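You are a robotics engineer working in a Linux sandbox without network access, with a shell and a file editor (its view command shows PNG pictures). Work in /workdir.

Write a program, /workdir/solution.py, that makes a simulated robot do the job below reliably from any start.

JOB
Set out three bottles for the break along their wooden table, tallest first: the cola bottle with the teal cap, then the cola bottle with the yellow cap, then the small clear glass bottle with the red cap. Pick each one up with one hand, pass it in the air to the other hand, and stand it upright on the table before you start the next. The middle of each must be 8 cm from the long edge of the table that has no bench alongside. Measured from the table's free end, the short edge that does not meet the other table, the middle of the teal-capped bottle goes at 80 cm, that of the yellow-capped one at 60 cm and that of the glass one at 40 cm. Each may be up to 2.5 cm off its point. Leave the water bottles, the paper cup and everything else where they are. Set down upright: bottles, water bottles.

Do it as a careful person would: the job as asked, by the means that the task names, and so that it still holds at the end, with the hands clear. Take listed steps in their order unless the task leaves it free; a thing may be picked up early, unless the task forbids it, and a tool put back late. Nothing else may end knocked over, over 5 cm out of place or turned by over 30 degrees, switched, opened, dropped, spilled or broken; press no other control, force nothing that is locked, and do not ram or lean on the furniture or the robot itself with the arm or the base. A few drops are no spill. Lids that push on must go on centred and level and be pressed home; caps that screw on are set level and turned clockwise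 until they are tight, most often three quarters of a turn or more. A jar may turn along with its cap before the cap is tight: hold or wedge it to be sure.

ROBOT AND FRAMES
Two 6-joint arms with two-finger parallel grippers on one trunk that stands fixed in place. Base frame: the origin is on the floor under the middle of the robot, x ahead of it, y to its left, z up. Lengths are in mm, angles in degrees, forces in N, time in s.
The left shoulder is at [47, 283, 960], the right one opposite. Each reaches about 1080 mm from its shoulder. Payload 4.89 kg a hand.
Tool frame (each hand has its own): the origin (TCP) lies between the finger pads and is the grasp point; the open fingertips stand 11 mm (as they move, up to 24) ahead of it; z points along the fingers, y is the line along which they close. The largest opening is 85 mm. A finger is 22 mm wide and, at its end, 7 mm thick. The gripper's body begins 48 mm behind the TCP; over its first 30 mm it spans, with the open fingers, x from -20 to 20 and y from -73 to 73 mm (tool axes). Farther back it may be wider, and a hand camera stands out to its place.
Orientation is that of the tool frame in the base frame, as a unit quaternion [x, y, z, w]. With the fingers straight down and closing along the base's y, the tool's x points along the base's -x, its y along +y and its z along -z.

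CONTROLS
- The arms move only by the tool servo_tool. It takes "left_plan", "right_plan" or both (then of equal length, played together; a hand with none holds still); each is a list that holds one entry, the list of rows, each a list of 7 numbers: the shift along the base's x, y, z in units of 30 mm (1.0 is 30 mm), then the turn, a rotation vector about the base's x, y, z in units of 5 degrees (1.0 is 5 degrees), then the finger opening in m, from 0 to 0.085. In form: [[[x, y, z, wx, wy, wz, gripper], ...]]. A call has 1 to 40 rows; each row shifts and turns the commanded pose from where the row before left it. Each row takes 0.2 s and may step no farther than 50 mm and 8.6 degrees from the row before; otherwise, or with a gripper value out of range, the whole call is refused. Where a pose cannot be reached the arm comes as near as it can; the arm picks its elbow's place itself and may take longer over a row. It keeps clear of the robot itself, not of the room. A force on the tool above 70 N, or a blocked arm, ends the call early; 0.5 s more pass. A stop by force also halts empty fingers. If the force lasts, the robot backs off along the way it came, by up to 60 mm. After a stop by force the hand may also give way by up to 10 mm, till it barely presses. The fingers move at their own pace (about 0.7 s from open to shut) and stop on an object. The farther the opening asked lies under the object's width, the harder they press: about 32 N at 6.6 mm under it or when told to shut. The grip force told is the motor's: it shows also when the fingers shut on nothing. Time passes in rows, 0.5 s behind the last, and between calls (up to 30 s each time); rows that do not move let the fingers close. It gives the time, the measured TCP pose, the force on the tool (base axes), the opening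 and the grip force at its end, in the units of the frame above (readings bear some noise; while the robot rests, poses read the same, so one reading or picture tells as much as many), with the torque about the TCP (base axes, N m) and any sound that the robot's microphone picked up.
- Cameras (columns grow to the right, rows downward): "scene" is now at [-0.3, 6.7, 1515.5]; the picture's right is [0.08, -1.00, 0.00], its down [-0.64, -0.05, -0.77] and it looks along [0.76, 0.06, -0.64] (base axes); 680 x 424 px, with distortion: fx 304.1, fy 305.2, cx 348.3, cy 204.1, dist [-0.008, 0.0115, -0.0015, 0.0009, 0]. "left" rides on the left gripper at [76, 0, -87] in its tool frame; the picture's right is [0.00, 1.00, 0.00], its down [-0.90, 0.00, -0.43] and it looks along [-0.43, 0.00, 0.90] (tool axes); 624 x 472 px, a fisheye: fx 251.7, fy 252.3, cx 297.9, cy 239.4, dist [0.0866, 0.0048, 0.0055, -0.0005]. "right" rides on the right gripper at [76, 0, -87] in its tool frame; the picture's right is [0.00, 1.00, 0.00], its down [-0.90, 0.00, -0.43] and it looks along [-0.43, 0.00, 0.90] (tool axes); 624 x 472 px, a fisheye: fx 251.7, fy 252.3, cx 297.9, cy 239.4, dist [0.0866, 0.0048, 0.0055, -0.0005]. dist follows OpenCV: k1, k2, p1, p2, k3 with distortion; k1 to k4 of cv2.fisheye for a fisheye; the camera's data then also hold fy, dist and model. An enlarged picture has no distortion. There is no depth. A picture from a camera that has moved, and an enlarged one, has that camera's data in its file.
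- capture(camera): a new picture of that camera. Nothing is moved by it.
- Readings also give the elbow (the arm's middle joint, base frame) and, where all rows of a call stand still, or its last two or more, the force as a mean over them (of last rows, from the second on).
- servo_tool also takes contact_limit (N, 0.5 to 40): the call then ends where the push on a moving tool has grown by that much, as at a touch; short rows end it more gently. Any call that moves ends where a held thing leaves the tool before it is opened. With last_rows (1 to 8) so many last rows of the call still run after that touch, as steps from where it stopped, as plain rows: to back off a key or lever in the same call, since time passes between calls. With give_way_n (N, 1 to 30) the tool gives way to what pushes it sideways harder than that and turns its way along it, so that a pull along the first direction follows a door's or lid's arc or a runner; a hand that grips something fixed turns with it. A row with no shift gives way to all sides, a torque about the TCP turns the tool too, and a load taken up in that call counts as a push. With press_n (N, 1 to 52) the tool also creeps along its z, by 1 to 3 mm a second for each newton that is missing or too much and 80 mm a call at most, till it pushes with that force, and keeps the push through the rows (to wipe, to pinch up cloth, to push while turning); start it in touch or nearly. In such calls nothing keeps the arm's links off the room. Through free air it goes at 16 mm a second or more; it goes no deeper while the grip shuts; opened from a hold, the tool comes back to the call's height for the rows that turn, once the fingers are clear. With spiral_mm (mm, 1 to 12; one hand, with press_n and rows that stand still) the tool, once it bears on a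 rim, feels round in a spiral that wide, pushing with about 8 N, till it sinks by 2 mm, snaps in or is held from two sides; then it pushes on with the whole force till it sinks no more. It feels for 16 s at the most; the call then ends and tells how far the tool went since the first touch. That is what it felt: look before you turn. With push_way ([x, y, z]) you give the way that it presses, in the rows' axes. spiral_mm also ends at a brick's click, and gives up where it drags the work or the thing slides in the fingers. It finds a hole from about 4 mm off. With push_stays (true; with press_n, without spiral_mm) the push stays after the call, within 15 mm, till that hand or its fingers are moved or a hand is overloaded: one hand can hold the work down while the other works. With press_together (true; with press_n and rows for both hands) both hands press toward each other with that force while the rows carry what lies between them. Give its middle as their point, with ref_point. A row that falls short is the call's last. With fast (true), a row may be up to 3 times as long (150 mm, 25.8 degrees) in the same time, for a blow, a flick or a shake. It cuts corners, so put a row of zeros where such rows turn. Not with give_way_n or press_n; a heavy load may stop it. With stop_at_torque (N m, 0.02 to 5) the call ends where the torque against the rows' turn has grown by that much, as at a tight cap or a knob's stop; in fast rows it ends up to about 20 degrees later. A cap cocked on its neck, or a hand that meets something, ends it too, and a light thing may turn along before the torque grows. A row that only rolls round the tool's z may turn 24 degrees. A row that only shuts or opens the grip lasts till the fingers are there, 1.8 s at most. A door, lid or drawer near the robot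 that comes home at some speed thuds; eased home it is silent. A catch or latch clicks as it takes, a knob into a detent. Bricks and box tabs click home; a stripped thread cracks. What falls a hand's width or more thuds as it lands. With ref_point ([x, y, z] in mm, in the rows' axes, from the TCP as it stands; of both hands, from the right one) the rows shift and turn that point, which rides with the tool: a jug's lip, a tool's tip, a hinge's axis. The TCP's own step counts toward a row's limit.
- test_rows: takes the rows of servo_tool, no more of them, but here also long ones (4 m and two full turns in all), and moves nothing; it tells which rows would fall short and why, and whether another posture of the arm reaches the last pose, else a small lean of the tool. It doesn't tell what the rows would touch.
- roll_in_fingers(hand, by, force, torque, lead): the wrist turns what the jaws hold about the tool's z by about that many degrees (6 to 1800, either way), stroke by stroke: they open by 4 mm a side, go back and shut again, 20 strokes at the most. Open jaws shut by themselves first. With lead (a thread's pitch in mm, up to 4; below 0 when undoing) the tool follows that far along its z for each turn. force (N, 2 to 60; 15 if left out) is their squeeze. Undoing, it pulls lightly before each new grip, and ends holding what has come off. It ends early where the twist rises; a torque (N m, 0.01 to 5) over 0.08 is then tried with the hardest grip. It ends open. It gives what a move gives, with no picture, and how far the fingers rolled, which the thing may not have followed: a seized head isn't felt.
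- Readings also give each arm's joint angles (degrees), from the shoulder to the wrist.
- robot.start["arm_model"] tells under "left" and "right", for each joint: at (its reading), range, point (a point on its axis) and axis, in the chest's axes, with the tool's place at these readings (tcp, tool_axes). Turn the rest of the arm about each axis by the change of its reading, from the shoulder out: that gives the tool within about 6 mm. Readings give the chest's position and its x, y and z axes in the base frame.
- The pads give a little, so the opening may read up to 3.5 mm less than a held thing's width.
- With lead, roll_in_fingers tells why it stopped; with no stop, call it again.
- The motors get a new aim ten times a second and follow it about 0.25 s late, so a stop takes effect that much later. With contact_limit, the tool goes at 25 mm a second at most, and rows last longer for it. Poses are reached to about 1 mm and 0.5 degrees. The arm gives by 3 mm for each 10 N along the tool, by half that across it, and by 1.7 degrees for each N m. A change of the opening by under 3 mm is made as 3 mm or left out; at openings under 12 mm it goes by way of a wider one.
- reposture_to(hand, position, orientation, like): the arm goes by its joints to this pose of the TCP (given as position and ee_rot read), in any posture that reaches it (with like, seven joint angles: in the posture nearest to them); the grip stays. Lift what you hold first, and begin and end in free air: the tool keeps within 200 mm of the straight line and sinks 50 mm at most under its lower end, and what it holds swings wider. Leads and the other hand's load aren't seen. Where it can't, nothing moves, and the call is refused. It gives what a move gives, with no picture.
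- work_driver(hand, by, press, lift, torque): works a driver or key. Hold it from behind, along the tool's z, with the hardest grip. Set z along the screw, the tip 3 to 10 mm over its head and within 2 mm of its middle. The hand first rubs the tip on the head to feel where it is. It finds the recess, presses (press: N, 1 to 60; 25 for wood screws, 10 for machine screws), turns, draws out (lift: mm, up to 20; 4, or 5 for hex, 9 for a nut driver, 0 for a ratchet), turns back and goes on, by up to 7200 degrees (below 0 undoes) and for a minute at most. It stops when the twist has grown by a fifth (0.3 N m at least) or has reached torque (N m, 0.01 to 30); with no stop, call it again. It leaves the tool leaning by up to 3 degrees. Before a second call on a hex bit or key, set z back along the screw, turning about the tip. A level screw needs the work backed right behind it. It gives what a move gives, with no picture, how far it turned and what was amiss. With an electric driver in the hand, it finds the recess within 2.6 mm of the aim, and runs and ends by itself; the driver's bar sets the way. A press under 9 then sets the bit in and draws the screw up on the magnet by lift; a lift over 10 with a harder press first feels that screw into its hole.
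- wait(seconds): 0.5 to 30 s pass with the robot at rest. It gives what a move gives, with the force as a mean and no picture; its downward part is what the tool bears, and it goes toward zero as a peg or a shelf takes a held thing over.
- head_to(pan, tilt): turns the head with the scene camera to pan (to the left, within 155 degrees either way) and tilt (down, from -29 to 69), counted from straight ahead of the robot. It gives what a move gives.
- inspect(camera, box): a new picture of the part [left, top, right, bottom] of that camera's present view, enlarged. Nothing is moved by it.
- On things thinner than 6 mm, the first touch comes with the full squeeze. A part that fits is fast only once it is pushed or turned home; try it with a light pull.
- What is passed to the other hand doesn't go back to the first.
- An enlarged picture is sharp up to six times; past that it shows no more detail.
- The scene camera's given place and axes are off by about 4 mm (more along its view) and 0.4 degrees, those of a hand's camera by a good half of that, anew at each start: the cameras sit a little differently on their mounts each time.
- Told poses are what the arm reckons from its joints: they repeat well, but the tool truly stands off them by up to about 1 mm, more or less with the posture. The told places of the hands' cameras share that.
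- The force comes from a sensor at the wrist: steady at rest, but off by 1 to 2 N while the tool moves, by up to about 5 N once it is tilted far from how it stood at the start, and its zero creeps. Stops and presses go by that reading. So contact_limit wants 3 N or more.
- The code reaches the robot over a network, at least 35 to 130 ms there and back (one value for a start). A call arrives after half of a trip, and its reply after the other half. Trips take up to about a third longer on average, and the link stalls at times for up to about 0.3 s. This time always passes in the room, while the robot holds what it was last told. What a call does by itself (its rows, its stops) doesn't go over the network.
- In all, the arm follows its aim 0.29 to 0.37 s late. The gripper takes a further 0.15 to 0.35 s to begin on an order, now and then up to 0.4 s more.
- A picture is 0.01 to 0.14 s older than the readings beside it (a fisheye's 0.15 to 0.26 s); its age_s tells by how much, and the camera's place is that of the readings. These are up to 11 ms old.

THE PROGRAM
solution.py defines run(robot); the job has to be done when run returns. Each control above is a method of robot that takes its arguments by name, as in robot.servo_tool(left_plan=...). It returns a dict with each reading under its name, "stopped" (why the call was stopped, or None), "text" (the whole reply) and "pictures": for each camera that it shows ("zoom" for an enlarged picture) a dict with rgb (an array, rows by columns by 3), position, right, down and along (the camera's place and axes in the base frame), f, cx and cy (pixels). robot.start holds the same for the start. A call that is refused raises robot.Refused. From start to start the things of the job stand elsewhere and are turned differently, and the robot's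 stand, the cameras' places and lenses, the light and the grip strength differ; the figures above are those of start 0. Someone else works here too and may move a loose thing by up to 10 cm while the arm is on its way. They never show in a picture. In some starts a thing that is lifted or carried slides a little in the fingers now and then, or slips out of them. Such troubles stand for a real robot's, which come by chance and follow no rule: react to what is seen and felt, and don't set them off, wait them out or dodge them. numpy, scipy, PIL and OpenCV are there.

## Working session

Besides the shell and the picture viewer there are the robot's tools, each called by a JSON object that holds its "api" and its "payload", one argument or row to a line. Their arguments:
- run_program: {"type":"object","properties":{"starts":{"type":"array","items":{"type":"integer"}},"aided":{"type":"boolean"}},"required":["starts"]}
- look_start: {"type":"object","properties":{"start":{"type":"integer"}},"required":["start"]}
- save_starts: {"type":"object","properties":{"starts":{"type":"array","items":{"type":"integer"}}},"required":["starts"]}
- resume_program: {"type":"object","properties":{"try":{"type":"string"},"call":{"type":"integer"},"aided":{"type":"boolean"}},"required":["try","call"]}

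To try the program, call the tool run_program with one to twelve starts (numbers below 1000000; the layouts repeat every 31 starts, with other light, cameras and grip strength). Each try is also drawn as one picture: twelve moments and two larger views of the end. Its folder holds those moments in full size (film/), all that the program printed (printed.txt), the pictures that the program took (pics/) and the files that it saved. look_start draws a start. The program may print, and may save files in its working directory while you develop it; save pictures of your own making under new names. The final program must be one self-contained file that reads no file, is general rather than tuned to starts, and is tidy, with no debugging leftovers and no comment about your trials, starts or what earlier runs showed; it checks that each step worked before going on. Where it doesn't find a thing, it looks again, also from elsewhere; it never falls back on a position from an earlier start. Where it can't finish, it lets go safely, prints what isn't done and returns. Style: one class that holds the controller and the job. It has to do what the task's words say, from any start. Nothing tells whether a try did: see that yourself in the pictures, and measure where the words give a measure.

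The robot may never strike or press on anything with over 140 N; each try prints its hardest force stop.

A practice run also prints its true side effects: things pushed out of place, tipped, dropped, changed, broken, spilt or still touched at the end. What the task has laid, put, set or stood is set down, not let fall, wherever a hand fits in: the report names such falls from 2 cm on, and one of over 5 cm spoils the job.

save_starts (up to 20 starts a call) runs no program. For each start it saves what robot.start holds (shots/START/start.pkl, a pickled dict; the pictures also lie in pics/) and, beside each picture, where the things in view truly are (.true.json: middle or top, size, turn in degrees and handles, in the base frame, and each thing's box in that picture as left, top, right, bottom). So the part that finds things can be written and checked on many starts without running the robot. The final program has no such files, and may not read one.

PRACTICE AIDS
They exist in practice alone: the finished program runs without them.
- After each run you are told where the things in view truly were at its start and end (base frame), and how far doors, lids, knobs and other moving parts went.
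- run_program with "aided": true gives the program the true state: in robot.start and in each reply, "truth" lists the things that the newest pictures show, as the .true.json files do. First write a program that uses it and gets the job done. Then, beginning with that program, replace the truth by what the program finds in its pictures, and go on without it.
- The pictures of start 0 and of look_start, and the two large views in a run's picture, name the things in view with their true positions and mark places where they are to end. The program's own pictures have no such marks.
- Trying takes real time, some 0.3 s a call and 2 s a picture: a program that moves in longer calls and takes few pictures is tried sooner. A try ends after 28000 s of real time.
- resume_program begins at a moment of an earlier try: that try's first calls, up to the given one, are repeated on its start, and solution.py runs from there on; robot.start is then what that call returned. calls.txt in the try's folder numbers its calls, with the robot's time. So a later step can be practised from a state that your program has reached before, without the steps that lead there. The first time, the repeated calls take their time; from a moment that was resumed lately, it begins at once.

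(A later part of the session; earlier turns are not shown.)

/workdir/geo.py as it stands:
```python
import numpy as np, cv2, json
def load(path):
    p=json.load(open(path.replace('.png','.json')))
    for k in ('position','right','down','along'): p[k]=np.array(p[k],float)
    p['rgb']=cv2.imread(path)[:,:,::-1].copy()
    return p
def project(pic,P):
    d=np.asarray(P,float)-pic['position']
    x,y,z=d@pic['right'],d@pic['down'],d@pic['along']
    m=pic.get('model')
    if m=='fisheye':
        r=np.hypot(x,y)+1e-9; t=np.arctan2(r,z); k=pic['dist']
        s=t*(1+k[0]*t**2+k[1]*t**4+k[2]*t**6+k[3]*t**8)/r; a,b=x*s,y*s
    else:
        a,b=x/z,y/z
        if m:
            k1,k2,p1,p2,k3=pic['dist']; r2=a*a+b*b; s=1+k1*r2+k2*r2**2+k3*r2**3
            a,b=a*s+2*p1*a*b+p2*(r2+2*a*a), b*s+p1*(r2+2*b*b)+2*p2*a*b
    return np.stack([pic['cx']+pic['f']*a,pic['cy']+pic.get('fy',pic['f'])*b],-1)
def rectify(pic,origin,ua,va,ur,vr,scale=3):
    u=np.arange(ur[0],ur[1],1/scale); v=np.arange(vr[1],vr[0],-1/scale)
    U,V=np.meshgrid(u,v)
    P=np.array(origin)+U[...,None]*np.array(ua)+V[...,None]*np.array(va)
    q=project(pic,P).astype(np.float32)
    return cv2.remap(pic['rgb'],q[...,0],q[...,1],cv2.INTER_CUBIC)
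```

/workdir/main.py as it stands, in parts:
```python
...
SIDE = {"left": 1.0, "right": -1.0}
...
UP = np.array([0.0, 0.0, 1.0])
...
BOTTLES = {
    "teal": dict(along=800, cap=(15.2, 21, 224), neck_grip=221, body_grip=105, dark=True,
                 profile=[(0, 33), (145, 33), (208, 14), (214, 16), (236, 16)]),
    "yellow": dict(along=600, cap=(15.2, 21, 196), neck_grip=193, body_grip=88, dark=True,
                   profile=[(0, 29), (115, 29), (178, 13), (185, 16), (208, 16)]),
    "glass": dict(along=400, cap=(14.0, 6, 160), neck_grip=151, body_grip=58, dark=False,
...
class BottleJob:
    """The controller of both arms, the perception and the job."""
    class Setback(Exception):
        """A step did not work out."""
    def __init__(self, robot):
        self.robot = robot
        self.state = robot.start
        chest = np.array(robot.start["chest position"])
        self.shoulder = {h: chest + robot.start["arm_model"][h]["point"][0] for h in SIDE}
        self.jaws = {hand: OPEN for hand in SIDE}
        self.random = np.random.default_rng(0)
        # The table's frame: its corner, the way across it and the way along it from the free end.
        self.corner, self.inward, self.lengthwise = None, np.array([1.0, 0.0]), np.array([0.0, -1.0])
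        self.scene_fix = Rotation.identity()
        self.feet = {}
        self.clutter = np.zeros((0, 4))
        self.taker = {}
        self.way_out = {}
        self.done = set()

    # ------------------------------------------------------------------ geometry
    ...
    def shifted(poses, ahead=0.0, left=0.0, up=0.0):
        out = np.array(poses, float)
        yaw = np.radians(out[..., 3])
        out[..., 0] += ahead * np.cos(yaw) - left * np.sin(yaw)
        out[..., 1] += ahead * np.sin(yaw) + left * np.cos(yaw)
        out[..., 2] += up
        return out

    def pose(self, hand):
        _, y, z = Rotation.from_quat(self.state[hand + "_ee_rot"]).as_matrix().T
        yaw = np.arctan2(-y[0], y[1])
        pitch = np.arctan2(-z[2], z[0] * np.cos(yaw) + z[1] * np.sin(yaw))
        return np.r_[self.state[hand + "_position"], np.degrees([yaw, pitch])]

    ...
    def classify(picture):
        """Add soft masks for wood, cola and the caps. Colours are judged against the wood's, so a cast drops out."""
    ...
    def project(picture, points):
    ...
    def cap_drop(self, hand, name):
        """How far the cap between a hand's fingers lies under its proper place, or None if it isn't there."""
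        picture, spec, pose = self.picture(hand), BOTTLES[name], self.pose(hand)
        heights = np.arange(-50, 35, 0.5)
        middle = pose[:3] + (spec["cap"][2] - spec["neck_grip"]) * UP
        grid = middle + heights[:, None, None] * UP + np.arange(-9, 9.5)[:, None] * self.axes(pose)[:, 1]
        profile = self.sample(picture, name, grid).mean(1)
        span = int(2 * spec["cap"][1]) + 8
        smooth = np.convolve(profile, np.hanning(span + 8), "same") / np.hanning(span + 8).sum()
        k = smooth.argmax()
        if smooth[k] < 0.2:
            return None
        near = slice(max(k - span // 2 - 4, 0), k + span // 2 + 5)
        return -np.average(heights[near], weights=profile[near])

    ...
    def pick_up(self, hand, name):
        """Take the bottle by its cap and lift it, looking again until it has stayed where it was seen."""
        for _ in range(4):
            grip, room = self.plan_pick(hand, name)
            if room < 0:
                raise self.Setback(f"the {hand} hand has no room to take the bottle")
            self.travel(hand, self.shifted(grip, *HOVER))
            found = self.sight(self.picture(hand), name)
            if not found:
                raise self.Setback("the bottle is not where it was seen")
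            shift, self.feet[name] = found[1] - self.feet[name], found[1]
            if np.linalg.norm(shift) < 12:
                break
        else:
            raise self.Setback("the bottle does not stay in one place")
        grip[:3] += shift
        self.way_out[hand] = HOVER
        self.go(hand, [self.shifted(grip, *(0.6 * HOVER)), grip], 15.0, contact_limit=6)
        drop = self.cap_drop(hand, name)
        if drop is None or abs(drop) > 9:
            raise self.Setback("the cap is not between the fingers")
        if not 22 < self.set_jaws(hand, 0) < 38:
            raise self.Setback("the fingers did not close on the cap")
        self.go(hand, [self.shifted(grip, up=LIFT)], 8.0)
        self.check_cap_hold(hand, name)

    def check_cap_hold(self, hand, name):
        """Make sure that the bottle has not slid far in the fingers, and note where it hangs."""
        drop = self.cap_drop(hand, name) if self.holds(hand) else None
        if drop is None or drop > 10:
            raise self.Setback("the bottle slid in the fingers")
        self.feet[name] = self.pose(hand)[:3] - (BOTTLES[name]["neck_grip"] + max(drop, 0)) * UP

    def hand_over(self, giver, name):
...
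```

```bash
cd /workdir && cat runs/009_start3/log.txt; ls runs/009_start3
```

```text
  1    3.5 _run_code<_run_module_as_main l [600, 600, 1091, 0, 35] w85.3 F0.4 r [599, -600, 1090, 0, 35] w85.3 F-1.2 | t 860,21,0 t0 y 1047,146,0 t0 g 898,231,0 t0  
  4    8.3 find_table<_run_code     l [703, 428, 1080, 0, 75] w85.3 F0.0 r [704, -192, 1080, 0, 75] w85.3 F-0.6 | t 860,21,0 t0 y 1047,146,0 t0 g 898,231,0 t0  
  7   11.8 find_table<_run_code     l [600, 600, 1091, 0, 35] w85.3 F0.3 r [600, -600, 1090, 0, 35] w85.3 F-0.9 | t 860,21,0 t0 y 1047,146,0 t0 g 898,231,0 t0  
       find_table (array([734.1, 569.1]), array([ 1., -0.]))
       sight ('teal', (0.95, [9.0, -1.0]))
       sight ('teal', (0.95, [9.0, -1.0]))
       sight ('yellow', (0.95, [8.0, -1.0]))
       sight ('yellow', (0.96, [8.0, -1.0]))
       sight ('glass', (0.87, [6.0, -1.0]))
       sight ('glass', None)
       note_clutter 86
       plan_pick (('left', 'teal'), [869.0, 20.0, 981.0, -26.0, 30.0], 134)
       plan_pass (('left', 'teal'), ([814.0, -231.0, 1036.0, -89.0, 30.0], [814.0, -231.0, 920.0, -10.0, 20.0]), 30)
       plan_pick (('right', 'teal'), [869.0, 20.0, 981.0, 29.0, 30.0], 161)
       plan_pass (('right', 'teal'), ([814.0, -231.0, 1036.0, -10.0, 30.0], [814.0, -231.0, 920.0, -89.0, 20.0]), 30)
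       plan_pick (('left', 'teal'), [869.0, 20.0, 981.0, -26.0, 30.0], 134)
       route ('left', 1, 78)
 11   17.9 travel<pick_up           l [857, 27, 1085, -26, 30] w85.3 F0.7 | t 860,21,0 t0 y 1047,146,0 t0 g 898,231,0 t0  
       sight ('teal', (0.93, [3.0, 0.0]))
 13   22.9 pick_up<_run_code        l [862, 21, 981, -26, 30] w85.3 F1.0 | t 860,21,0 t0 y 1047,146,0 t0 g 898,231,0 t0  
       cap_drop (('left', 'teal'), np.float64(-8.4), np.float64(0.0))
 15   26.1 set_jaws<pick_up         l [862, 20, 981, -27, 30] w30.9 F1.3 | t 860,21,0 t0 y 1047,146,0 t0 g 898,231,0 t0  
 16   28.5 pick_up<_run_code        l [864, 22, 1036, -26, 30] w30.9 F-4.7 | t 861,22,55 t0 y 1047,146,0 t0 g 898,231,0 t0  
       cap_drop (('left', 'teal'), np.float64(-8.6), np.float64(0.5))
       plan_pass (('left', 'teal'), ([814.0, -231.0, 1036.0, -89.0, 30.0], [814.0, -231.0, 920.0, -10.0, 20.0]), 30)
       route ('left', 1, 70)
 18   34.2 travel<hand_over         l [813, -231, 1036, -89, 30] w30.9 F-3.8 | t 812,-229,54 t0 y 1047,146,0 t0 g 898,231,0 t0  
       cap_drop (('left', 'teal'), np.float64(-8.9), np.float64(0.6))
       route ('right', 1, 48)
 20   37.5 travel<hand_over         r [724, -216, 920, -10, 20] w85.3 F-2.0 | t 811,-229,55 t0 y 1047,146,0 t0 g 898,231,0 t0  
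       cap_drop (('left', 'teal'), np.float64(-8.6), np.float64(0.7))
 22   41.9 hand_over<_run_code      r [812, -231, 921, -10, 20] w85.3 F-1.7 | t 812,-229,55 t0 y 1047,146,0 t0 g 898,231,0 t0  
       cap_drop (('left', 'teal'), np.float64(-8.9), np.float64(0.2))
 24   44.0 set_jaws<hand_over       r [813, -231, 920, -10, 20] w61.5 F-1.9 | t 812,-231,54 t1 y 1047,146,0 t0 g 898,231,0 t0  
 25   46.5 set_jaws<release         l [812, -231, 1036, -89, 30] w38.1 F1.5 | t 813,-232,54 t1 y 1047,146,0 t0 g 898,231,0 t0  
 26   48.7 set_jaws<release         l [813, -231, 1036, -89, 30] w85.3 F1.6 | t 813,-232,54 t1 y 1047,146,0 t0 g 898,231,0 t0  
 27   50.8 release<hand_over        l [812, -216, 1141, -89, 30] w85.3 F1.4 | t 813,-232,54 t1 y 1047,146,0 t0 g 898,231,0 t0  
       route ('right', 1, 79)
 28   52.9 travel<stand             r [813, -231, 921, -10, 20] w61.5 F-1.8 | t 813,-231,55 t1 y 1047,146,0 t0 g 898,231,0 t0  
 29   57.0 lower<stand              r [813, -231, 866, -10, 20] w61.5 F-1.3 | t 813,-231,0 t1 y 1047,146,0 t0 g 898,231,0 t0 stopped in row 18 (right hand): the force on the tool changed by as much as was asked; the commanded pose now  
 30   60.3 set_jaws<release         r [813, -231, 865, -10, 20] w69.4 F-1.5 | t 813,-233,0 t0 y 1047,146,0 t0 g 898,231,0 t0  
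 31   62.0 set_jaws<release         r [813, -230, 865, -10, 20] w85.3 F-1.6 | t 813,-233,0 t0 y 1047,146,0 t0 g 898,231,0 t0  
 32   64.0 release<stand            r [725, -215, 880, -10, 20] w85.3 F-2.3 | t 813,-233,0 t0 y 1047,146,0 t0 g 898,231,0 t0  
       route ('left', 1, 91)
 33   69.3 travel<rest              l [600, 599, 1091, 0, 35] w85.3 F0.2 | t 813,-233,0 t0 y 1047,146,0 t0 g 898,231,0 t0  
       route ('right', 1, 49)
 34   72.7 travel<rest              r [599, -600, 1090, 0, 35] w85.3 F-1.3 | t 813,-233,0 t0 y 1047,146,0 t0 g 898,231,0 t0  
       sight ('teal', None)
       sight ('teal', (0.94, [9.0, -3.0]))
       sight ('yellow', (0.96, [8.0, -1.0]))
       sight ('yellow', (0.96, [8.0, -1.0]))
       sight ('glass', (0.87, [6.0, -1.0]))
       sight ('glass', None)
       note_clutter 74
       plan_pick (('left', 'yellow'), [1055.0, 145.0, 953.0, -3.0, 30.0], 44)
       plan_pass (('left', 'yellow'), ([814.0, -31.0, 1008.0, -83.0, 30.0], [814.0, -31.0, 903.0, 39.0, 20.0]), 32)
       plan_pick (('right', 'yellow'), [1055.0, 145.0, 953.0, 30.0, 25.0], -58)
       plan_pick (('left', 'yellow'), [1055.0, 145.0, 953.0, -3.0, 30.0], 44)
       route ('left', 1, 78)
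 38   77.8 travel<pick_up           l [1039, 145, 1057, -3, 30] w85.3 F0.2 | t 813,-233,0 t0 y 1047,146,0 t0 g 898,231,0 t0  
       sight ('yellow', (0.92, [2.0, 2.0]))
 40   82.9 pick_up<_run_code        l [1050, 148, 954, -3, 30] w85.3 F0.6 | t 813,-233,0 t0 y 1047,146,0 t0 g 898,231,0 t0  
       cap_drop (('left', 'yellow'), np.float64(-6.8), np.float64(1.1))
 42   85.2 set_jaws<pick_up         l [1050, 148, 953, -3, 30] w30.3 F1.1 | t 813,-233,0 t0 y 1047,147,0 t1 g 898,231,0 t0  
 43   87.5 pick_up<_run_code        l [1049, 148, 1008, -4, 30] w30.3 F-3.9 | t 813,-233,0 t0 y 1046,148,54 t1 g 898,231,0 t0  
       cap_drop (('left', 'yellow'), np.float64(-8.3), np.float64(0.9))
       plan_pass (('left', 'yellow'), ([814.0, -31.0, 1008.0, -83.0, 30.0], [814.0, -31.0, 903.0, 39.0, 20.0]), 32)
       route ('left', 1, 64)
 45   94.4 travel<hand_over         l [814, -30, 1008, -83, 30] w30.3 F-2.2 | t 813,-233,0 t0 y 813,-27,54 t1 g 898,231,0 t0  
       cap_drop (('left', 'yellow'), np.float64(-8.4), np.float64(0.9))
       route ('right', 1, 39)
 47   98.7 travel<hand_over         r [745, -87, 904, 39, 20] w85.3 F-1.9 | t 813,-233,0 t0 y 813,-27,54 t1 g 898,231,0 t0  
       cap_drop (('left', 'yellow'), np.float64(-8.5), np.float64(0.9))
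 49  103.1 hand_over<_run_code      r [815, -30, 902, 39, 20] w85.3 F-2.1 | t 813,-233,0 t0 y 813,-27,54 t1 g 898,231,0 t0  
       cap_drop (('left', 'yellow'), np.float64(-8.4), np.float64(0.9))
 51  106.0 set_jaws<hand_over       r [814, -30, 902, 39, 20] w55.1 F-2.1 | t 813,-233,0 t0 y 815,-29,55 t1 g 898,231,0 t0  
 52  108.4 set_jaws<release         l [814, -30, 1008, -83, 30] w37.7 F1.0 | t 813,-233,0 t0 y 815,-29,55 t1 g 898,231,0 t0  
 53  110.5 set_jaws<release         l [814, -30, 1008, -83, 30] w85.3 F1.2 | t 813,-233,0 t0 y 815,-29,55 t1 g 898,231,0 t0  
 54  112.7 release<hand_over        l [813, -15, 1112, -83, 30] w85.3 F1.2 | t 813,-233,0 t0 y 815,-29,55 t1 g 898,231,0 t0  
       route ('right', 1, 79)
 55  114.7 travel<stand             r [814, -31, 902, 39, 20] w55.1 F-1.7 | t 813,-233,0 t0 y 815,-30,55 t1 g 898,231,0 t0  
 56  118.9 lower<stand              r [815, -31, 848, 39, 20] w55.1 F-2.1 | t 813,-233,0 t0 y 816,-31,0 t0 g 898,231,0 t0 stopped in row 18 (right hand): the force on the tool changed by as much as was asked; the commanded pose now  
 57  122.1 set_jaws<release         r [814, -31, 846, 39, 20] w62.6 F-1.9 | t 813,-233,0 t0 y 816,-32,0 t0 g 898,231,0 t0  
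 58  123.9 set_jaws<release         r [814, -31, 846, 39, 20] w85.3 F-1.7 | t 813,-233,0 t0 y 816,-32,0 t0 g 898,231,0 t0  
 59  125.8 release<stand            r [745, -88, 861, 39, 20] w85.3 F-2.4 | t 813,-233,0 t0 y 816,-32,0 t0 g 898,231,0 t0  
       route ('left', 1, 132)
 60  130.2 travel<rest              l [600, 601, 1090, 0, 35] w85.3 F0.0 | t 813,-233,0 t0 y 816,-32,0 t0 g 898,231,0 t0  
       route ('right', 1, 33)
 61  134.1 travel<rest              r [600, -601, 1091, 0, 35] w85.3 F-1.6 | t 813,-233,0 t0 y 816,-32,0 t0 g 898,231,0 t0  
       sight ('teal', None)
       sight ('teal', (0.95, [9.0, -3.0]))
       sight ('yellow', (0.91, [7.0, 0.0]))
       sight ('yellow', (0.88, [8.0, -1.0]))
       sight ('glass', (0.86, [6.0, -0.0]))
       sight ('glass', None)
       note_clutter 74
       plan_pick (('left', 'glass'), [904.0, 231.0, 911.0, -13.0, 30.0], 172)
       plan_pass (('left', 'glass'), ([814.0, 209.0, 966.0, -68.0, 30.0], [814.0, 209.0, 873.0, 64.0, 20.0]), 32)
       plan_pick (('right', 'glass'), [904.0, 231.0, 911.0, 18.0, 25.0], 28)
       plan_pass (('right', 'glass'), ([814.0, 169.0, 966.0, 70.0, 25.0], [814.0, 169.0, 873.0, -70.0, 25.0]), 33)
       plan_pick (('left', 'glass'), [904.0, 231.0, 911.0, -13.0, 30.0], 172)
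       route ('left', 1, 82)
 65  139.4 travel<pick_up           l [889, 235, 1016, -12, 30] w85.3 F0.4 | t 813,-233,0 t0 y 816,-32,0 t0 g 898,231,0 t0  
       sight ('glass', (0.88, [3.0, 1.0]))
 67  145.4 pick_up<_run_code        l [902, 231, 911, -13, 30] w85.3 F0.5 | t 813,-233,0 t0 y 816,-32,0 t0 g 898,231,0 t0  
       cap_drop (('left', 'glass'), np.float64(-8.0), np.float64(0.0))
 69  147.5 set_jaws<pick_up         l [902, 231, 911, -13, 30] w29.9 F0.6 | t 813,-233,0 t0 y 816,-32,0 t0 g 898,231,0 t0  
 70  149.9 pick_up<_run_code        l [902, 232, 965, -13, 30] w29.9 F-3.1 | t 813,-233,0 t0 y 816,-32,0 t0 g 899,232,54 t0  
       cap_drop (('left', 'glass'), np.float64(-8.8), np.float64(0.4))
       plan_pass (('left', 'glass'), ([814.0, 209.0, 966.0, -68.0, 30.0], [814.0, 209.0, 873.0, 64.0, 20.0]), 32)
       route ('left', 1, 123)
 72  155.1 travel<hand_over         l [815, 209, 966, -67, 30] w29.9 F-1.9 | t 813,-233,0 t0 y 816,-32,0 t0 g 814,212,54 t0  
       cap_drop (('left', 'glass'), np.float64(-8.4), np.float64(0.7))
       route ('right', 3, 31)
 74  161.5 travel<hand_over         r [776, 128, 872, 64, 20] w85.3 F-2.3 | t 813,-233,0 t0 y 816,-32,0 t0 g 814,212,54 t0  
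       cap_drop (('left', 'glass'), np.float64(-8.5), np.float64(0.5))
 76  166.0 hand_over<_run_code      r [814, 208, 873, 64, 20] w85.3 F-2.2 | t 813,-233,0 t0 y 816,-32,0 t0 g 814,212,54 t0  
       cap_drop (('left', 'glass'), np.float64(-8.5), np.float64(0.6))
 78  168.3 set_jaws<hand_over       r [814, 209, 873, 64, 20] w53.7 F-1.6 | t 813,-233,0 t0 y 816,-32,0 t0 g 814,211,54 t1  
 79  170.6 set_jaws<release         l [814, 209, 966, -67, 30] w37.1 F1.5 | t 813,-233,0 t0 y 816,-32,0 t0 g 815,211,53 t1  
 80  172.8 set_jaws<release         l [814, 209, 966, -67, 30] w85.3 F1.4 | t 813,-233,0 t0 y 816,-32,0 t0 g 815,211,53 t1  
 81  174.9 release<hand_over        l [808, 223, 1070, -68, 30] w85.3 F1.5 | t 813,-233,0 t0 y 816,-32,0 t0 g 815,211,53 t1  
       route ('right', 1, 48)
 82  179.4 travel<stand             r [813, 169, 873, 26, 20] w53.7 F-2.5 | t 813,-233,0 t0 y 816,-32,0 t0 g 815,170,54 t0  
 83  183.5 lower<stand              r [814, 170, 818, 26, 20] w53.7 F-1.7 | t 813,-233,0 t0 y 816,-32,0 t0 g 816,170,0 t1 stopped in row 17 (right hand): the force on the tool changed by as much as was asked; the commanded pose now  
 84  185.8 set_jaws<release         r [813, 170, 818, 26, 20] w60.9 F-1.9 | t 813,-233,0 t0 y 816,-32,0 t0 g 816,170,0 t0  
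 85  187.6 set_jaws<release         r [813, 170, 818, 26, 20] w84.7 F-1.7 | t 813,-233,0 t0 y 816,-32,0 t0 g 816,170,0 t0  
 86  190.4 release<stand            r [733, 130, 833, 26, 20] w84.7 F-2.0 | t 813,-233,0 t0 y 816,-32,0 t0 g 816,170,0 t0  
       route ('left', 1, 125)
 87  193.9 travel<rest              l [600, 600, 1090, 0, 35] w85.3 F-0.2 | t 813,-233,0 t0 y 816,-32,0 t0 g 816,170,0 t0  
       route ('right', 1, 49)
 88  198.8 travel<rest              r [600, -600, 1091, 0, 35] w84.7 F-1.5 | t 813,-233,0 t0 y 816,-32,0 t0 g 816,170,0 t0  
       sight ('teal', None)
       sight ('teal', (0.94, [9.0, -3.0]))
       sight ('yellow', (0.91, [7.0, 0.0]))
       sight ('yellow', (0.88, [8.0, -1.0]))
       sight ('glass', (0.83, [7.0, -0.0]))
       sight ('glass', None)
       note_clutter 72
calls.txt
film
film.png
log.txt
pics
printed.txt
shot_003_find_table.pkl
shot_005_find_table.pkl
shot_006_find_table.pkl
shot_008_look.pkl
shot_009_look.pkl
shot_010_look.pkl
shot_012_pick_up.pkl
shot_014_cap_drop.pkl
shot_017_cap_drop.pkl
shot_019_cap_drop.pkl
shot_021_cap_drop.pkl
shot_023_cap_drop.pkl
shot_035_look.pkl
shot_036_look.pkl
shot_037_look.pkl
shot_039_pick_up.pkl
shot_041_cap_drop.pkl
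shot_044_cap_drop.pkl
shot_046_cap_drop.pkl
shot_048_cap_drop.pkl
shot_050_cap_drop.pkl
shot_062_look.pkl
shot_063_look.pkl
shot_064_look.pkl
shot_066_pick_up.pkl
shot_068_cap_drop.pkl
shot_071_cap_drop.pkl
shot_073_cap_drop.pkl
shot_075_cap_drop.pkl
shot_077_cap_drop.pkl
shot_089_look.pkl
shot_090_look.pkl
shot_091_look.pkl
solution.py
```

```bash
cd /workdir && sed -n 283,302p main.py; cat sh.py mont.py; cat > cd1.py <<'E'
import pickle,numpy as np,cv2,glob
from main import *
ims=[]
for k in ('014','017','041','044','068','071'):
    d=pickle.load(open(f'runs/009_start3/shot_{k}_cap_drop.pkl','rb'))
    p=d['pic']; im=cv2.resize(p['rgb'][...,::-1].copy(),None,fx=2,fy=2)
    tcp=np.array(d['state']['left_position'])
    for h in range(-30,31,10):
        u=BottleJob.project(p,tcp+h*UP)*2
        cv2.circle(im,tuple(int(v) for v in u),2,(0,0,255) if h==0 else (255,255,255),-1)
    ims.append(im[100:700,350:850])
    print(p['position']-tcp)
cv2.imwrite('pics/cd.png',np.vstack([np.hstack(ims[:3]),np.hstack(ims[3:])]))
E
python3 cd1.py
```

```text
    def classify(picture):
        """Add soft masks for wood, cola and the caps. Colours are judged against the wood's, so a cast drops out."""
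        rgb = cv2.GaussianBlur(picture["rgb"].astype(np.float32), (0, 0), 0.7) + 8
        red, green, blue = np.log(rgb).transpose(2, 0, 1)
        warmth, redness, light = red - blue, red - green, rgb.max(2)
        woody = (light > 70) & (redness > 0.1 * warmth) & (redness < 0.6 * warmth)
        wood_warmth, wood_redness, wood_light = 0.56, 0.18, 180.0
        for _ in range(6):
            near = woody & (np.abs(warmth - wood_warmth - 0.05) < 0.2)
            if near.sum() > 200:
                wood_warmth, wood_redness, wood_light = (np.median(c[near]) for c in (warmth, redness, light))
        warm, reddish, light = warmth - wood_warmth, redness - wood_redness, light / wood_light
        bluish = reddish - warm

        def soft(width, *margins):
            return np.clip(0.5 + np.min(margins, 0) / width, 0, 1).astype(np.float32)

        return dict(picture, seen=np.ones(light.shape, np.float32), dark=soft(0.2, 0.42 - light),
                    wood=soft(0.2, warm + 0.2, 0.3 - warm, 0.2 - np.abs(reddish), light - 0.3),
                    teal=soft(0.1, -reddish - 0.38, bluish - 0.15, 0.44 - bluish, light - 0.15),
import pickle,glob,numpy as np,cv2
from mont import mont
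def shot(run,tag,k=0):
    return pickle.load(open(sorted(glob.glob(f'runs/{run}/shot_*_{tag}.pkl'))[k],'rb'))
def bgr(s): return s['pic']['rgb'][:,:,::-1].copy()
from geo import project
H={'teal':236,'yellow':208,'glass':165}
def truths(s):
    out={}
    for t in s['truth']:
        if 'soda' in t['name']: out[min(H,key=lambda n:abs(H[n]-t['size'][2]))]=t
        if 'table' in t['name']: out['corner']=np.array([t['top'][0]-250,t['top'][1]+1100.])
    return out
import sys, cv2, numpy as np
def mont(files,out,cols=2,scale=1.0):
    ims=[cv2.imread(f) if isinstance(f,str) else f for f in files]
    h=max(i.shape[0] for i in ims); w=max(i.shape[1] for i in ims)
    rows=(len(ims)+cols-1)//cols
    M=np.zeros((rows*h,cols*w,3),np.uint8)
    for k,i in enumerate(ims):
        M[k//cols*h:k//cols*h+i.shape[0],k%cols*w:k%cols*w+i.shape[1]]=i
    if scale!=1: M=cv2.resize(M,None,fx=scale,fy=scale,interpolation=cv2.INTER_AREA)
    cv2.imwrite(out,M)
if __name__=='__main__':
    mont(sys.argv[3:],'pics/v.png',int(sys.argv[1]),float(sys.argv[2]))
[-100.5   50.6  -22.3]
[-100.5   50.7  -22.3]
[-112.2    6.7  -23. ]
[-112.4    7.2  -21.5]
[-109.9   24.4  -21.3]
[-109.9   24.9  -22.3]
```

View /workdir/pics/cd.png

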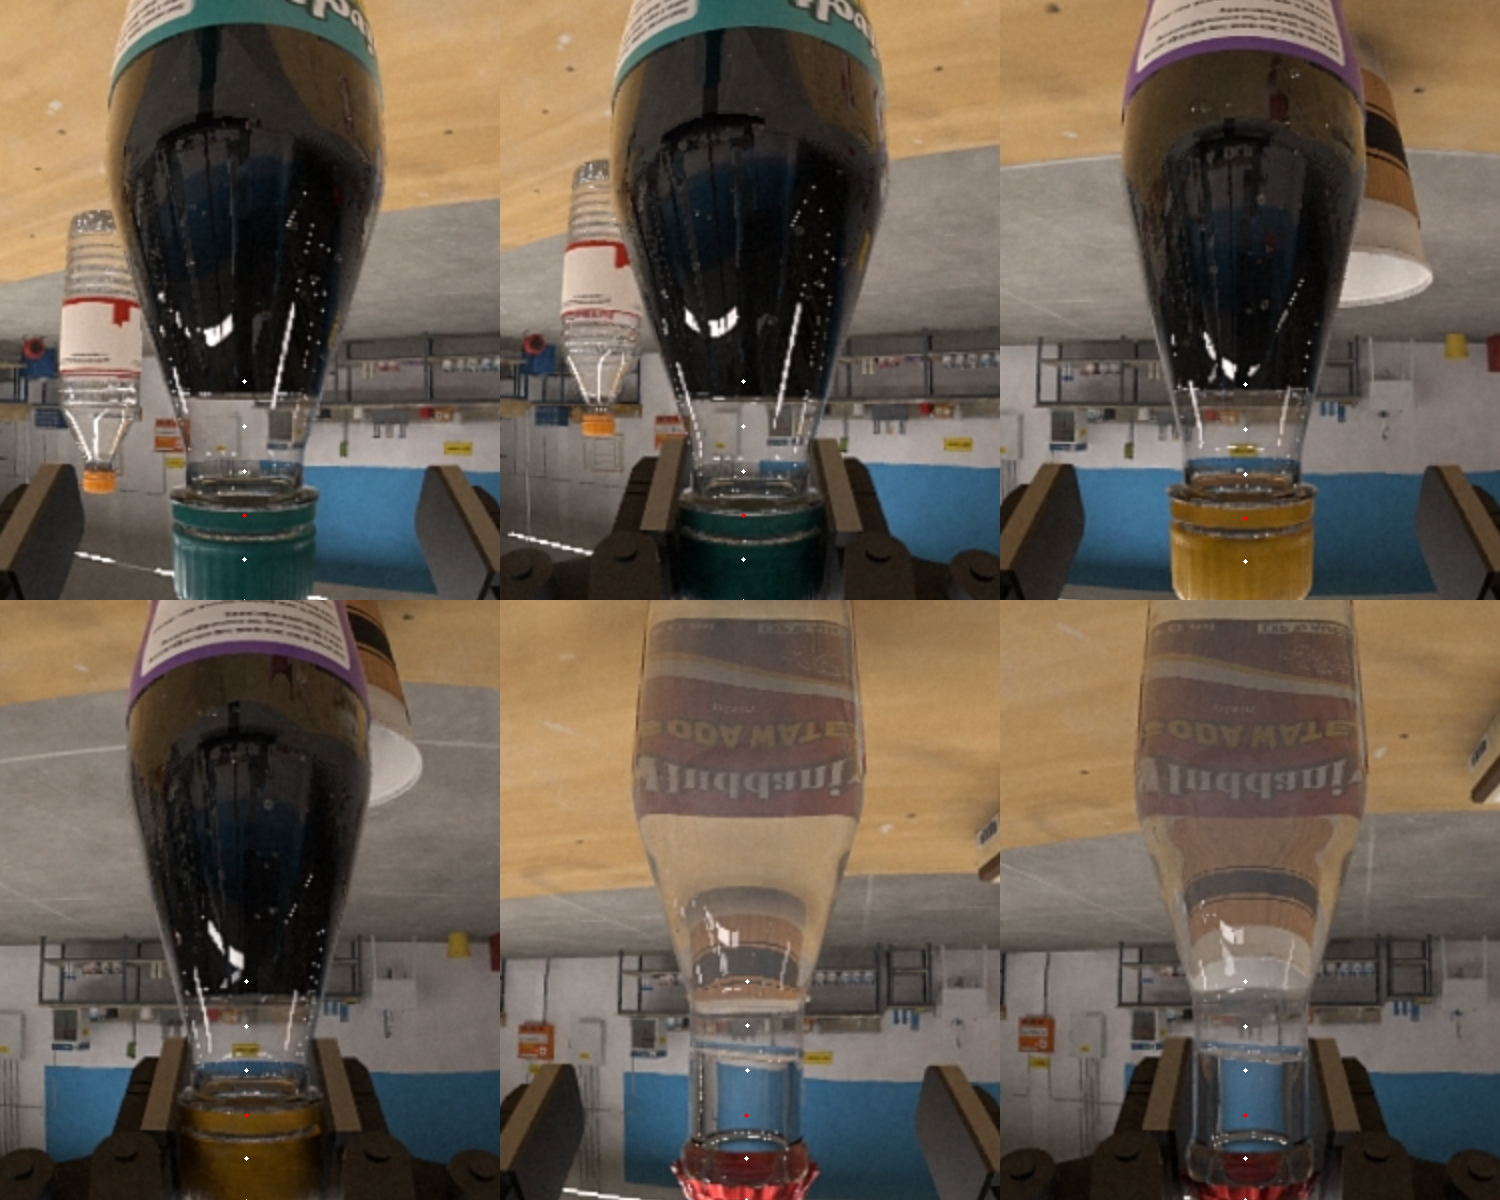

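```bash
cd /workdir && python3 - <<'E'
s=open('main.py').read()
old="""        middle = pose[:3] + (spec["cap"][2] - spec["neck_grip"]) * UP
        grid = middle + heights"""
new="""        face = self.shifted(pose, -spec["cap"][0], up=spec["cap"][2] - spec["neck_grip"])[:3]
        grid = face + heights"""
assert old in s
open('main.py','w').write(s.replace(old,new))
E
cat > cd2.py <<'E'
import pickle,numpy as np,cv2,glob,sys
from main import *
H={'teal':236,'yellow':208,'glass':165}
for f in sorted(glob.glob(sys.argv[1])):
    d=pickle.load(open(f,'rb'))
    j=BottleJob.__new__(BottleJob); j.state=d['state']; j.picture=lambda h,d=d:BottleJob.classify(d['pic'])
    hand=min(SIDE,key=lambda h:np.linalg.norm(np.array(d['state'][h+'_position'])-d['pic']['position']))
    T={min(H,key=lambda n:abs(H[n]-max(t['size']))):t for t in d['truth'] if 'soda' in t['name']}
    n=min(T,key=lambda n:np.linalg.norm(np.array(T[n]['centre'][:2])-j.pose(hand)[:2]))
    print(f[-22:],n,j.cap_drop(hand,n),round(j.pose(hand)[2]-BOTTLES[n]['neck_grip']-T[n]['foot_top_z'][0],1),T[n]['foot_top_z'],T[n]['size'])
E
python3 cd2.py 'runs/009_start3/shot_*cap_drop.pkl'
```

```text
/shot_014_cap_drop.pkl teal -3.7116361466060717 0.0 [760.0, 993.0] [66.0, 66.0, 233.0]
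/shot_017_cap_drop.pkl teal -3.809360127006028 0.5 [815.0, 1049.0] [66.0, 66.0, 233.0]
/shot_019_cap_drop.pkl teal -4.342556564299351 0.6 [814.0, 1048.0] [66.0, 66.0, 233.0]
/shot_021_cap_drop.pkl teal -4.002562442619794 0.7 [815.0, 1049.0] [66.0, 66.0, 233.0]
/shot_023_cap_drop.pkl teal -4.300765220361462 0.2 [815.0, 1049.0] [66.0, 66.0, 233.0]
/shot_041_cap_drop.pkl yellow -2.231835332964439 1.1 [760.0, 965.0] [58.0, 58.0, 205.0]
/shot_044_cap_drop.pkl yellow -3.660053149478433 0.9 [814.0, 1020.0] [58.0, 58.0, 205.0]
/shot_046_cap_drop.pkl yellow -3.788478500537822 0.9 [814.0, 1020.0] [58.0, 58.0, 205.0]
/shot_048_cap_drop.pkl yellow -3.942235264785128 0.9 [814.0, 1020.0] [58.0, 58.0, 205.0]
/shot_050_cap_drop.pkl yellow -3.781510798661797 0.9 [814.0, 1020.0] [58.0, 58.0, 205.0]
/shot_068_cap_drop.pkl glass -2.6933531755443965 0.0 [760.0, 925.0] [54.0, 54.0, 165.0]
/shot_071_cap_drop.pkl glass -3.255348189063827 0.4 [814.0, 979.0] [54.0, 54.0, 165.0]
/shot_073_cap_drop.pkl glass -2.956926877139248 0.7 [814.0, 980.0] [54.0, 54.0, 165.0]
/shot_075_cap_drop.pkl glass -3.0576741982474003 0.5 [814.0, 980.0] [54.0, 54.0, 165.0]
/shot_077_cap_drop.pkl glass -3.096524582620512 0.6 [814.0, 980.0] [54.0, 54.0, 165.0]
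```

```bash
cd /workdir && python3 - <<'E'
s=open('main.py').read()
def rep(old,new):
    global s
    assert old in s, old
    s=s.replace(old,new)
rep("""        drop = self.cap_drop(hand, name)
        if drop is None or abs(drop) > 9:
""","""        self.first_drop = self.cap_drop(hand, name)
        if self.first_drop is None or abs(self.first_drop) > 12:
""")
rep("""        if drop is None or drop > 10:
            raise self.Setback("the bottle slid in the fingers")
        self.feet[name] = self.pose(hand)[:3] - (BOTTLES[name]["neck_grip"] + max(drop, 0)) * UP
""","""        if drop is None or drop - self.first_drop > 10:
            raise self.Setback("the bottle slid in the fingers")
        self.feet[name] = self.pose(hand)[:3] - (BOTTLES[name]["neck_grip"] + drop - self.first_drop) * UP
""")
rep("""        self.way_out = {}
""","""        self.way_out = {}
        self.first_drop = 0.0
""")
open('main.py','w').write(s)
E
cat main.py hook.py > solution.py
```

```text
(no output)
```

{"api": "run_program", "payload": {
  "starts": [13,14,15,16,17,18,19,20,31,32,33,35],
  "aided": true
}}

```text
start 13: the program ran to its end; ended at 193 s after 91 calls; force stops 0; side effects: none; picture: runs/010_start13/film.png
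truly, at the start (base frame, mm): soda bottle middle [946.0, 178.0, 876.0], turned 95.0 degrees; far break table top [1030.0, -430.0, 760.0], turned 0.0 degrees; soda bottle middle [1048.0, 391.0, 862.0], turned -90.0 degrees; soda water bottle middle [917.0, 492.0, 842.0], turned 60.0 degrees; lid middle [946.0, 178.0, 988.0], turned 95.0 degrees
truly, at the end (base frame, mm): soda bottle middle [865.0, -141.0, 876.0], turned 21.0 degrees; far break table top [1030.0, -430.0, 760.0], turned 0.0 degrees; soda bottle middle [858.0, 64.0, 862.0], turned -148.0 degrees; soda water bottle middle [861.0, 263.0, 842.0], turned 46.0 degrees
All three bottles are set out.

start 14: the program ran to its end; ended at 204 s after 91 calls; force stops 0; side effects: none; picture: runs/010_start14/film.png
truly, at the start (base frame, mm): soda bottle middle [882.0, 104.0, 876.0], turned 134.0 degrees; far break table top [1030.0, -480.0, 760.0], turned 0.0 degrees; soda bottle middle [1086.0, 256.0, 862.0], turned 104.0 degrees; soda water bottle middle [955.0, 316.0, 842.0], turned 77.0 degrees; lid middle [882.0, 104.0, 988.0], turned 134.0 degrees
truly, at the end (base frame, mm): soda bottle middle [862.0, -187.0, 876.0], turned 78.0 degrees; far break table top [1030.0, -480.0, 760.0], turned 0.0 degrees; soda bottle middle [862.0, 17.0, 862.0], turned 14.0 degrees; soda water bottle middle [863.0, 215.0, 842.0], turned -18.0 degrees; lid middle [1040.0, -564.0, 1070.0], turned 0.0 degrees
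All three bottles are set out.

start 15: the program ran to its end; ended at 257 s after 118 calls; force stops 0; side effects: none; picture: runs/010_start15/film.png
truly, at the start (base frame, mm): soda bottle middle [963.0, 145.0, 876.0], turned -84.0 degrees; far break table top [1030.0, -530.0, 760.0], turned 0.0 degrees; soda bottle middle [1107.0, 318.0, 862.0], turned -52.0 degrees; soda water bottle middle [1009.0, 492.0, 842.0], turned 12.0 degrees; lid middle [963.0, 145.0, 988.0], turned -84.0 degrees
truly, at the end (base frame, mm): soda bottle middle [861.0, -237.0, 876.0], turned -114.0 degrees; far break table top [1030.0, -530.0, 760.0], turned 0.0 degrees; soda bottle middle [866.0, -32.0, 862.0], turned -129.0 degrees; soda water bottle middle [867.0, 169.0, 842.0], turned -95.0 degrees; lid middle [1040.0, -541.0, 1070.0], turned 0.0 degrees
glass bottle: the bottle slid in the fingers
glass bottle: the left hand was stopped on its way (stopped in row 8 (left hand): the held thing left the tool; the commanded pose is now the measured one)
All three bottles are set out.

start 16: the program ran to its end; ended at 200 s after 91 calls; force stops 0; side effects: none; picture: runs/010_start16/film.png
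truly, at the start (base frame, mm): soda bottle middle [931.0, 216.0, 876.0], turned 72.0 degrees; far break table top [1030.0, -480.0, 760.0], turned 0.0 degrees; soda bottle middle [989.0, 331.0, 862.0], turned -21.0 degrees; soda water bottle middle [940.0, 441.0, 842.0], turned -157.0 degrees; lid middle [931.0, 216.0, 988.0], turned 72.0 degrees
truly, at the end (base frame, mm): soda bottle middle [863.0, -178.0, 876.0], turned 5.0 degrees; far break table top [1030.0, -480.0, 760.0], turned 0.0 degrees; soda bottle middle [858.0, 21.0, 862.0], turned -93.0 degrees; soda water bottle middle [858.0, 219.0, 842.0], turned 101.0 degrees
All three bottles are set out.

start 17: the program ran to its end; ended at 198 s after 91 calls; force stops 0; side effects: none; picture: runs/010_start17/film.png
truly, at the start (base frame, mm): soda bottle middle [776.0, 67.0, 876.0], turned 87.0 degrees; far break table top [980.0, -480.0, 760.0], turned 0.0 degrees; soda bottle middle [1007.0, 184.0, 862.0], turned -156.0 degrees; soda water bottle middle [801.0, 343.0, 842.0], turned -119.0 degrees; lid middle [776.0, 67.0, 988.0], turned 88.0 degrees; large water bottle middle [990.0, -534.0, 916.0], turned 0.0 degrees; lid middle [1007.0, 184.0, 960.0], turned -156.0 degrees
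truly, at the end (base frame, mm): soda bottle middle [809.0, -178.0, 876.0], turned 43.0 degrees; far break table top [980.0, -480.0, 760.0], turned 0.0 degrees; soda bottle middle [815.0, 17.0, 862.0], turned 149.0 degrees; soda water bottle middle [808.0, 219.0, 842.0], turned 144.0 degrees; lid middle [990.0, -534.0, 1070.0], turned 0.0 degrees; large water bottle middle [990.0, -534.0, 916.0], turned 0.0 degrees
All three bottles are set out.

start 18: the program ran to its end; ended at 192 s after 91 calls; force stops 0; side effects: none; picture: runs/010_start18/film.png
truly, at the start (base frame, mm): soda bottle middle [939.0, 70.0, 876.0], turned 49.0 degrees; far break table top [1030.0, -530.0, 760.0], turned 0.0 degrees; soda bottle middle [1059.0, 214.0, 862.0], turned -79.0 degrees; soda water bottle middle [860.0, 288.0, 842.0], turned 45.0 degrees; lid middle [939.0, 70.0, 988.0], turned 49.0 degrees
truly, at the end (base frame, mm): soda bottle middle [862.0, -231.0, 876.0], turned 1.0 degrees; far break table top [1030.0, -530.0, 760.0], turned 0.0 degrees; soda bottle middle [858.0, -34.0, 862.0], turned -149.0 degrees; soda water bottle middle [859.0, 168.0, 842.0], turned -50.0 degrees; lid middle [1040.0, -551.0, 1070.0], turned 0.0 degrees
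All three bottles are set out.

start 19: the program ran to its end; ended at 199 s after 91 calls; force stops 0; side effects: none; picture: runs/010_start19/film.png
truly, at the start (base frame, mm): soda bottle middle [1044.0, 147.0, 876.0], turned 59.0 degrees; far break table top [1030.0, -480.0, 760.0], turned 0.0 degrees; soda bottle middle [1090.0, 333.0, 862.0], turned -26.0 degrees; soda water bottle middle [926.0, 453.0, 842.0], turned -57.0 degrees; lid middle [1044.0, 147.0, 988.0], turned 59.0 degrees
truly, at the end (base frame, mm): soda bottle middle [865.0, -177.0, 876.0], turned 3.0 degrees; far break table top [1030.0, -480.0, 760.0], turned 0.0 degrees; soda bottle middle [861.0, 24.0, 862.0], turned -102.0 degrees; soda water bottle middle [859.0, 222.0, 842.0], turned -162.0 degrees; lid middle [1040.0, -504.0, 1070.0], turned 0.0 degrees
All three bottles are set out.

start 20: the program ran to its end; ended at 199 s after 91 calls; force stops 0; side effects: none; picture: runs/010_start20/film.png
truly, at the start (base frame, mm): soda bottle middle [876.0, 145.0, 876.0], turned -167.0 degrees; far break table top [1030.0, -530.0, 760.0], turned 0.0 degrees; soda bottle middle [1093.0, 277.0, 862.0], turned 129.0 degrees; soda water bottle middle [876.0, 478.0, 842.0], turned 136.0 degrees; lid middle [876.0, 145.0, 988.0], turned -167.0 degrees
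truly, at the end (base frame, mm): soda bottle middle [862.0, -230.0, 876.0], turned 148.0 degrees; far break table top [1030.0, -530.0, 760.0], turned 0.0 degrees; soda bottle middle [866.0, -32.0, 862.0], turned 65.0 degrees; soda water bottle middle [861.0, 170.0, 842.0], turned 28.0 degrees
All three bottles are set out.

start 31: the program ran to its end; ended at 191 s after 91 calls; force stops 0; side effects: none; picture: runs/010_start31/film.png
truly, at the start (base frame, mm): soda bottle middle [887.0, -44.0, 876.0], turned 65.0 degrees; far break table top [980.0, -530.0, 760.0], turned 0.0 degrees; soda bottle middle [1049.0, 34.0, 862.0], turned -28.0 degrees; soda water bottle middle [948.0, 308.0, 842.0], turned 59.0 degrees; lid middle [887.0, -44.0, 988.0], turned 66.0 degrees
truly, at the end (base frame, mm): soda bottle middle [811.0, -226.0, 876.0], turned 10.0 degrees; far break table top [980.0, -530.0, 760.0], turned 0.0 degrees; soda bottle middle [808.0, -29.0, 862.0], turned -89.0 degrees; soda water bottle middle [808.0, 172.0, 842.0], turned -35.0 degrees; lid middle [990.0, -739.0, 1070.0], turned 0.0 degrees; lid middle [811.0, -226.0, 988.0], turned 10.0 degrees
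All three bottles are set out.

start 32: the program ran to its end; ended at 193 s after 91 calls; force stops 0; side effects: none; picture: runs/010_start32/film.png
truly, at the start (base frame, mm): soda bottle middle [926.0, 140.0, 876.0], turned 173.0 degrees; far break table top [1030.0, -430.0, 760.0], turned 0.0 degrees; soda bottle middle [1027.0, 399.0, 862.0], turned -90.0 degrees; soda water bottle middle [905.0, 565.0, 842.0], turned -1.0 degrees; lid middle [926.0, 140.0, 988.0], turned 173.0 degrees
truly, at the end (base frame, mm): soda bottle middle [863.0, -129.0, 876.0], turned 109.0 degrees; far break table top [1030.0, -430.0, 760.0], turned 0.0 degrees; soda bottle middle [862.0, 71.0, 862.0], turned -113.0 degrees; soda water bottle middle [864.0, 272.0, 842.0], turned -21.0 degrees
All three bottles are set out.

start 33: the program ran to its end; ended at 192 s after 91 calls; force stops 0; side effects: none; picture: runs/010_start33/film.png
truly, at the start (base frame, mm): soda bottle middle [1025.0, 36.0, 876.0], turned -69.0 degrees; far break table top [1030.0, -480.0, 760.0], turned 0.0 degrees; soda bottle middle [1080.0, 251.0, 862.0], turned -116.0 degrees; soda water bottle middle [957.0, 313.0, 842.0], turned 160.0 degrees
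truly, at the end (base frame, mm): soda bottle middle [862.0, -180.0, 876.0], turned -126.0 degrees; far break table top [1030.0, -480.0, 760.0], turned 0.0 degrees; soda bottle middle [859.0, 20.0, 862.0], turned -173.0 degrees; soda water bottle middle [864.0, 221.0, 842.0], turned 65.0 degrees; lid middle [1040.0, -508.0, 1070.0], turned 0.0 degrees
All three bottles are set out.

start 35: the program ran to its end; ended at 195 s after 91 calls; force stops 0; side effects: none; picture: runs/010_start35/film.png
truly, at the start (base frame, mm): soda bottle middle [905.0, -16.0, 876.0], turned 64.0 degrees; far break table top [1030.0, -530.0, 760.0], turned 0.0 degrees; soda bottle middle [1011.0, 51.0, 862.0], turned 22.0 degrees; soda water bottle middle [880.0, 311.0, 842.0], turned 69.0 degrees; lid middle [905.0, -16.0, 988.0], turned 64.0 degrees
truly, at the end (base frame, mm): soda bottle middle [859.0, -236.0, 876.0], turned 20.0 degrees; far break table top [1030.0, -530.0, 760.0], turned 0.0 degrees; soda bottle middle [858.0, -34.0, 862.0], turned -38.0 degrees; soda water bottle middle [860.0, 166.0, 842.0], turned -28.0 degrees
All three bottles are set out.
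```

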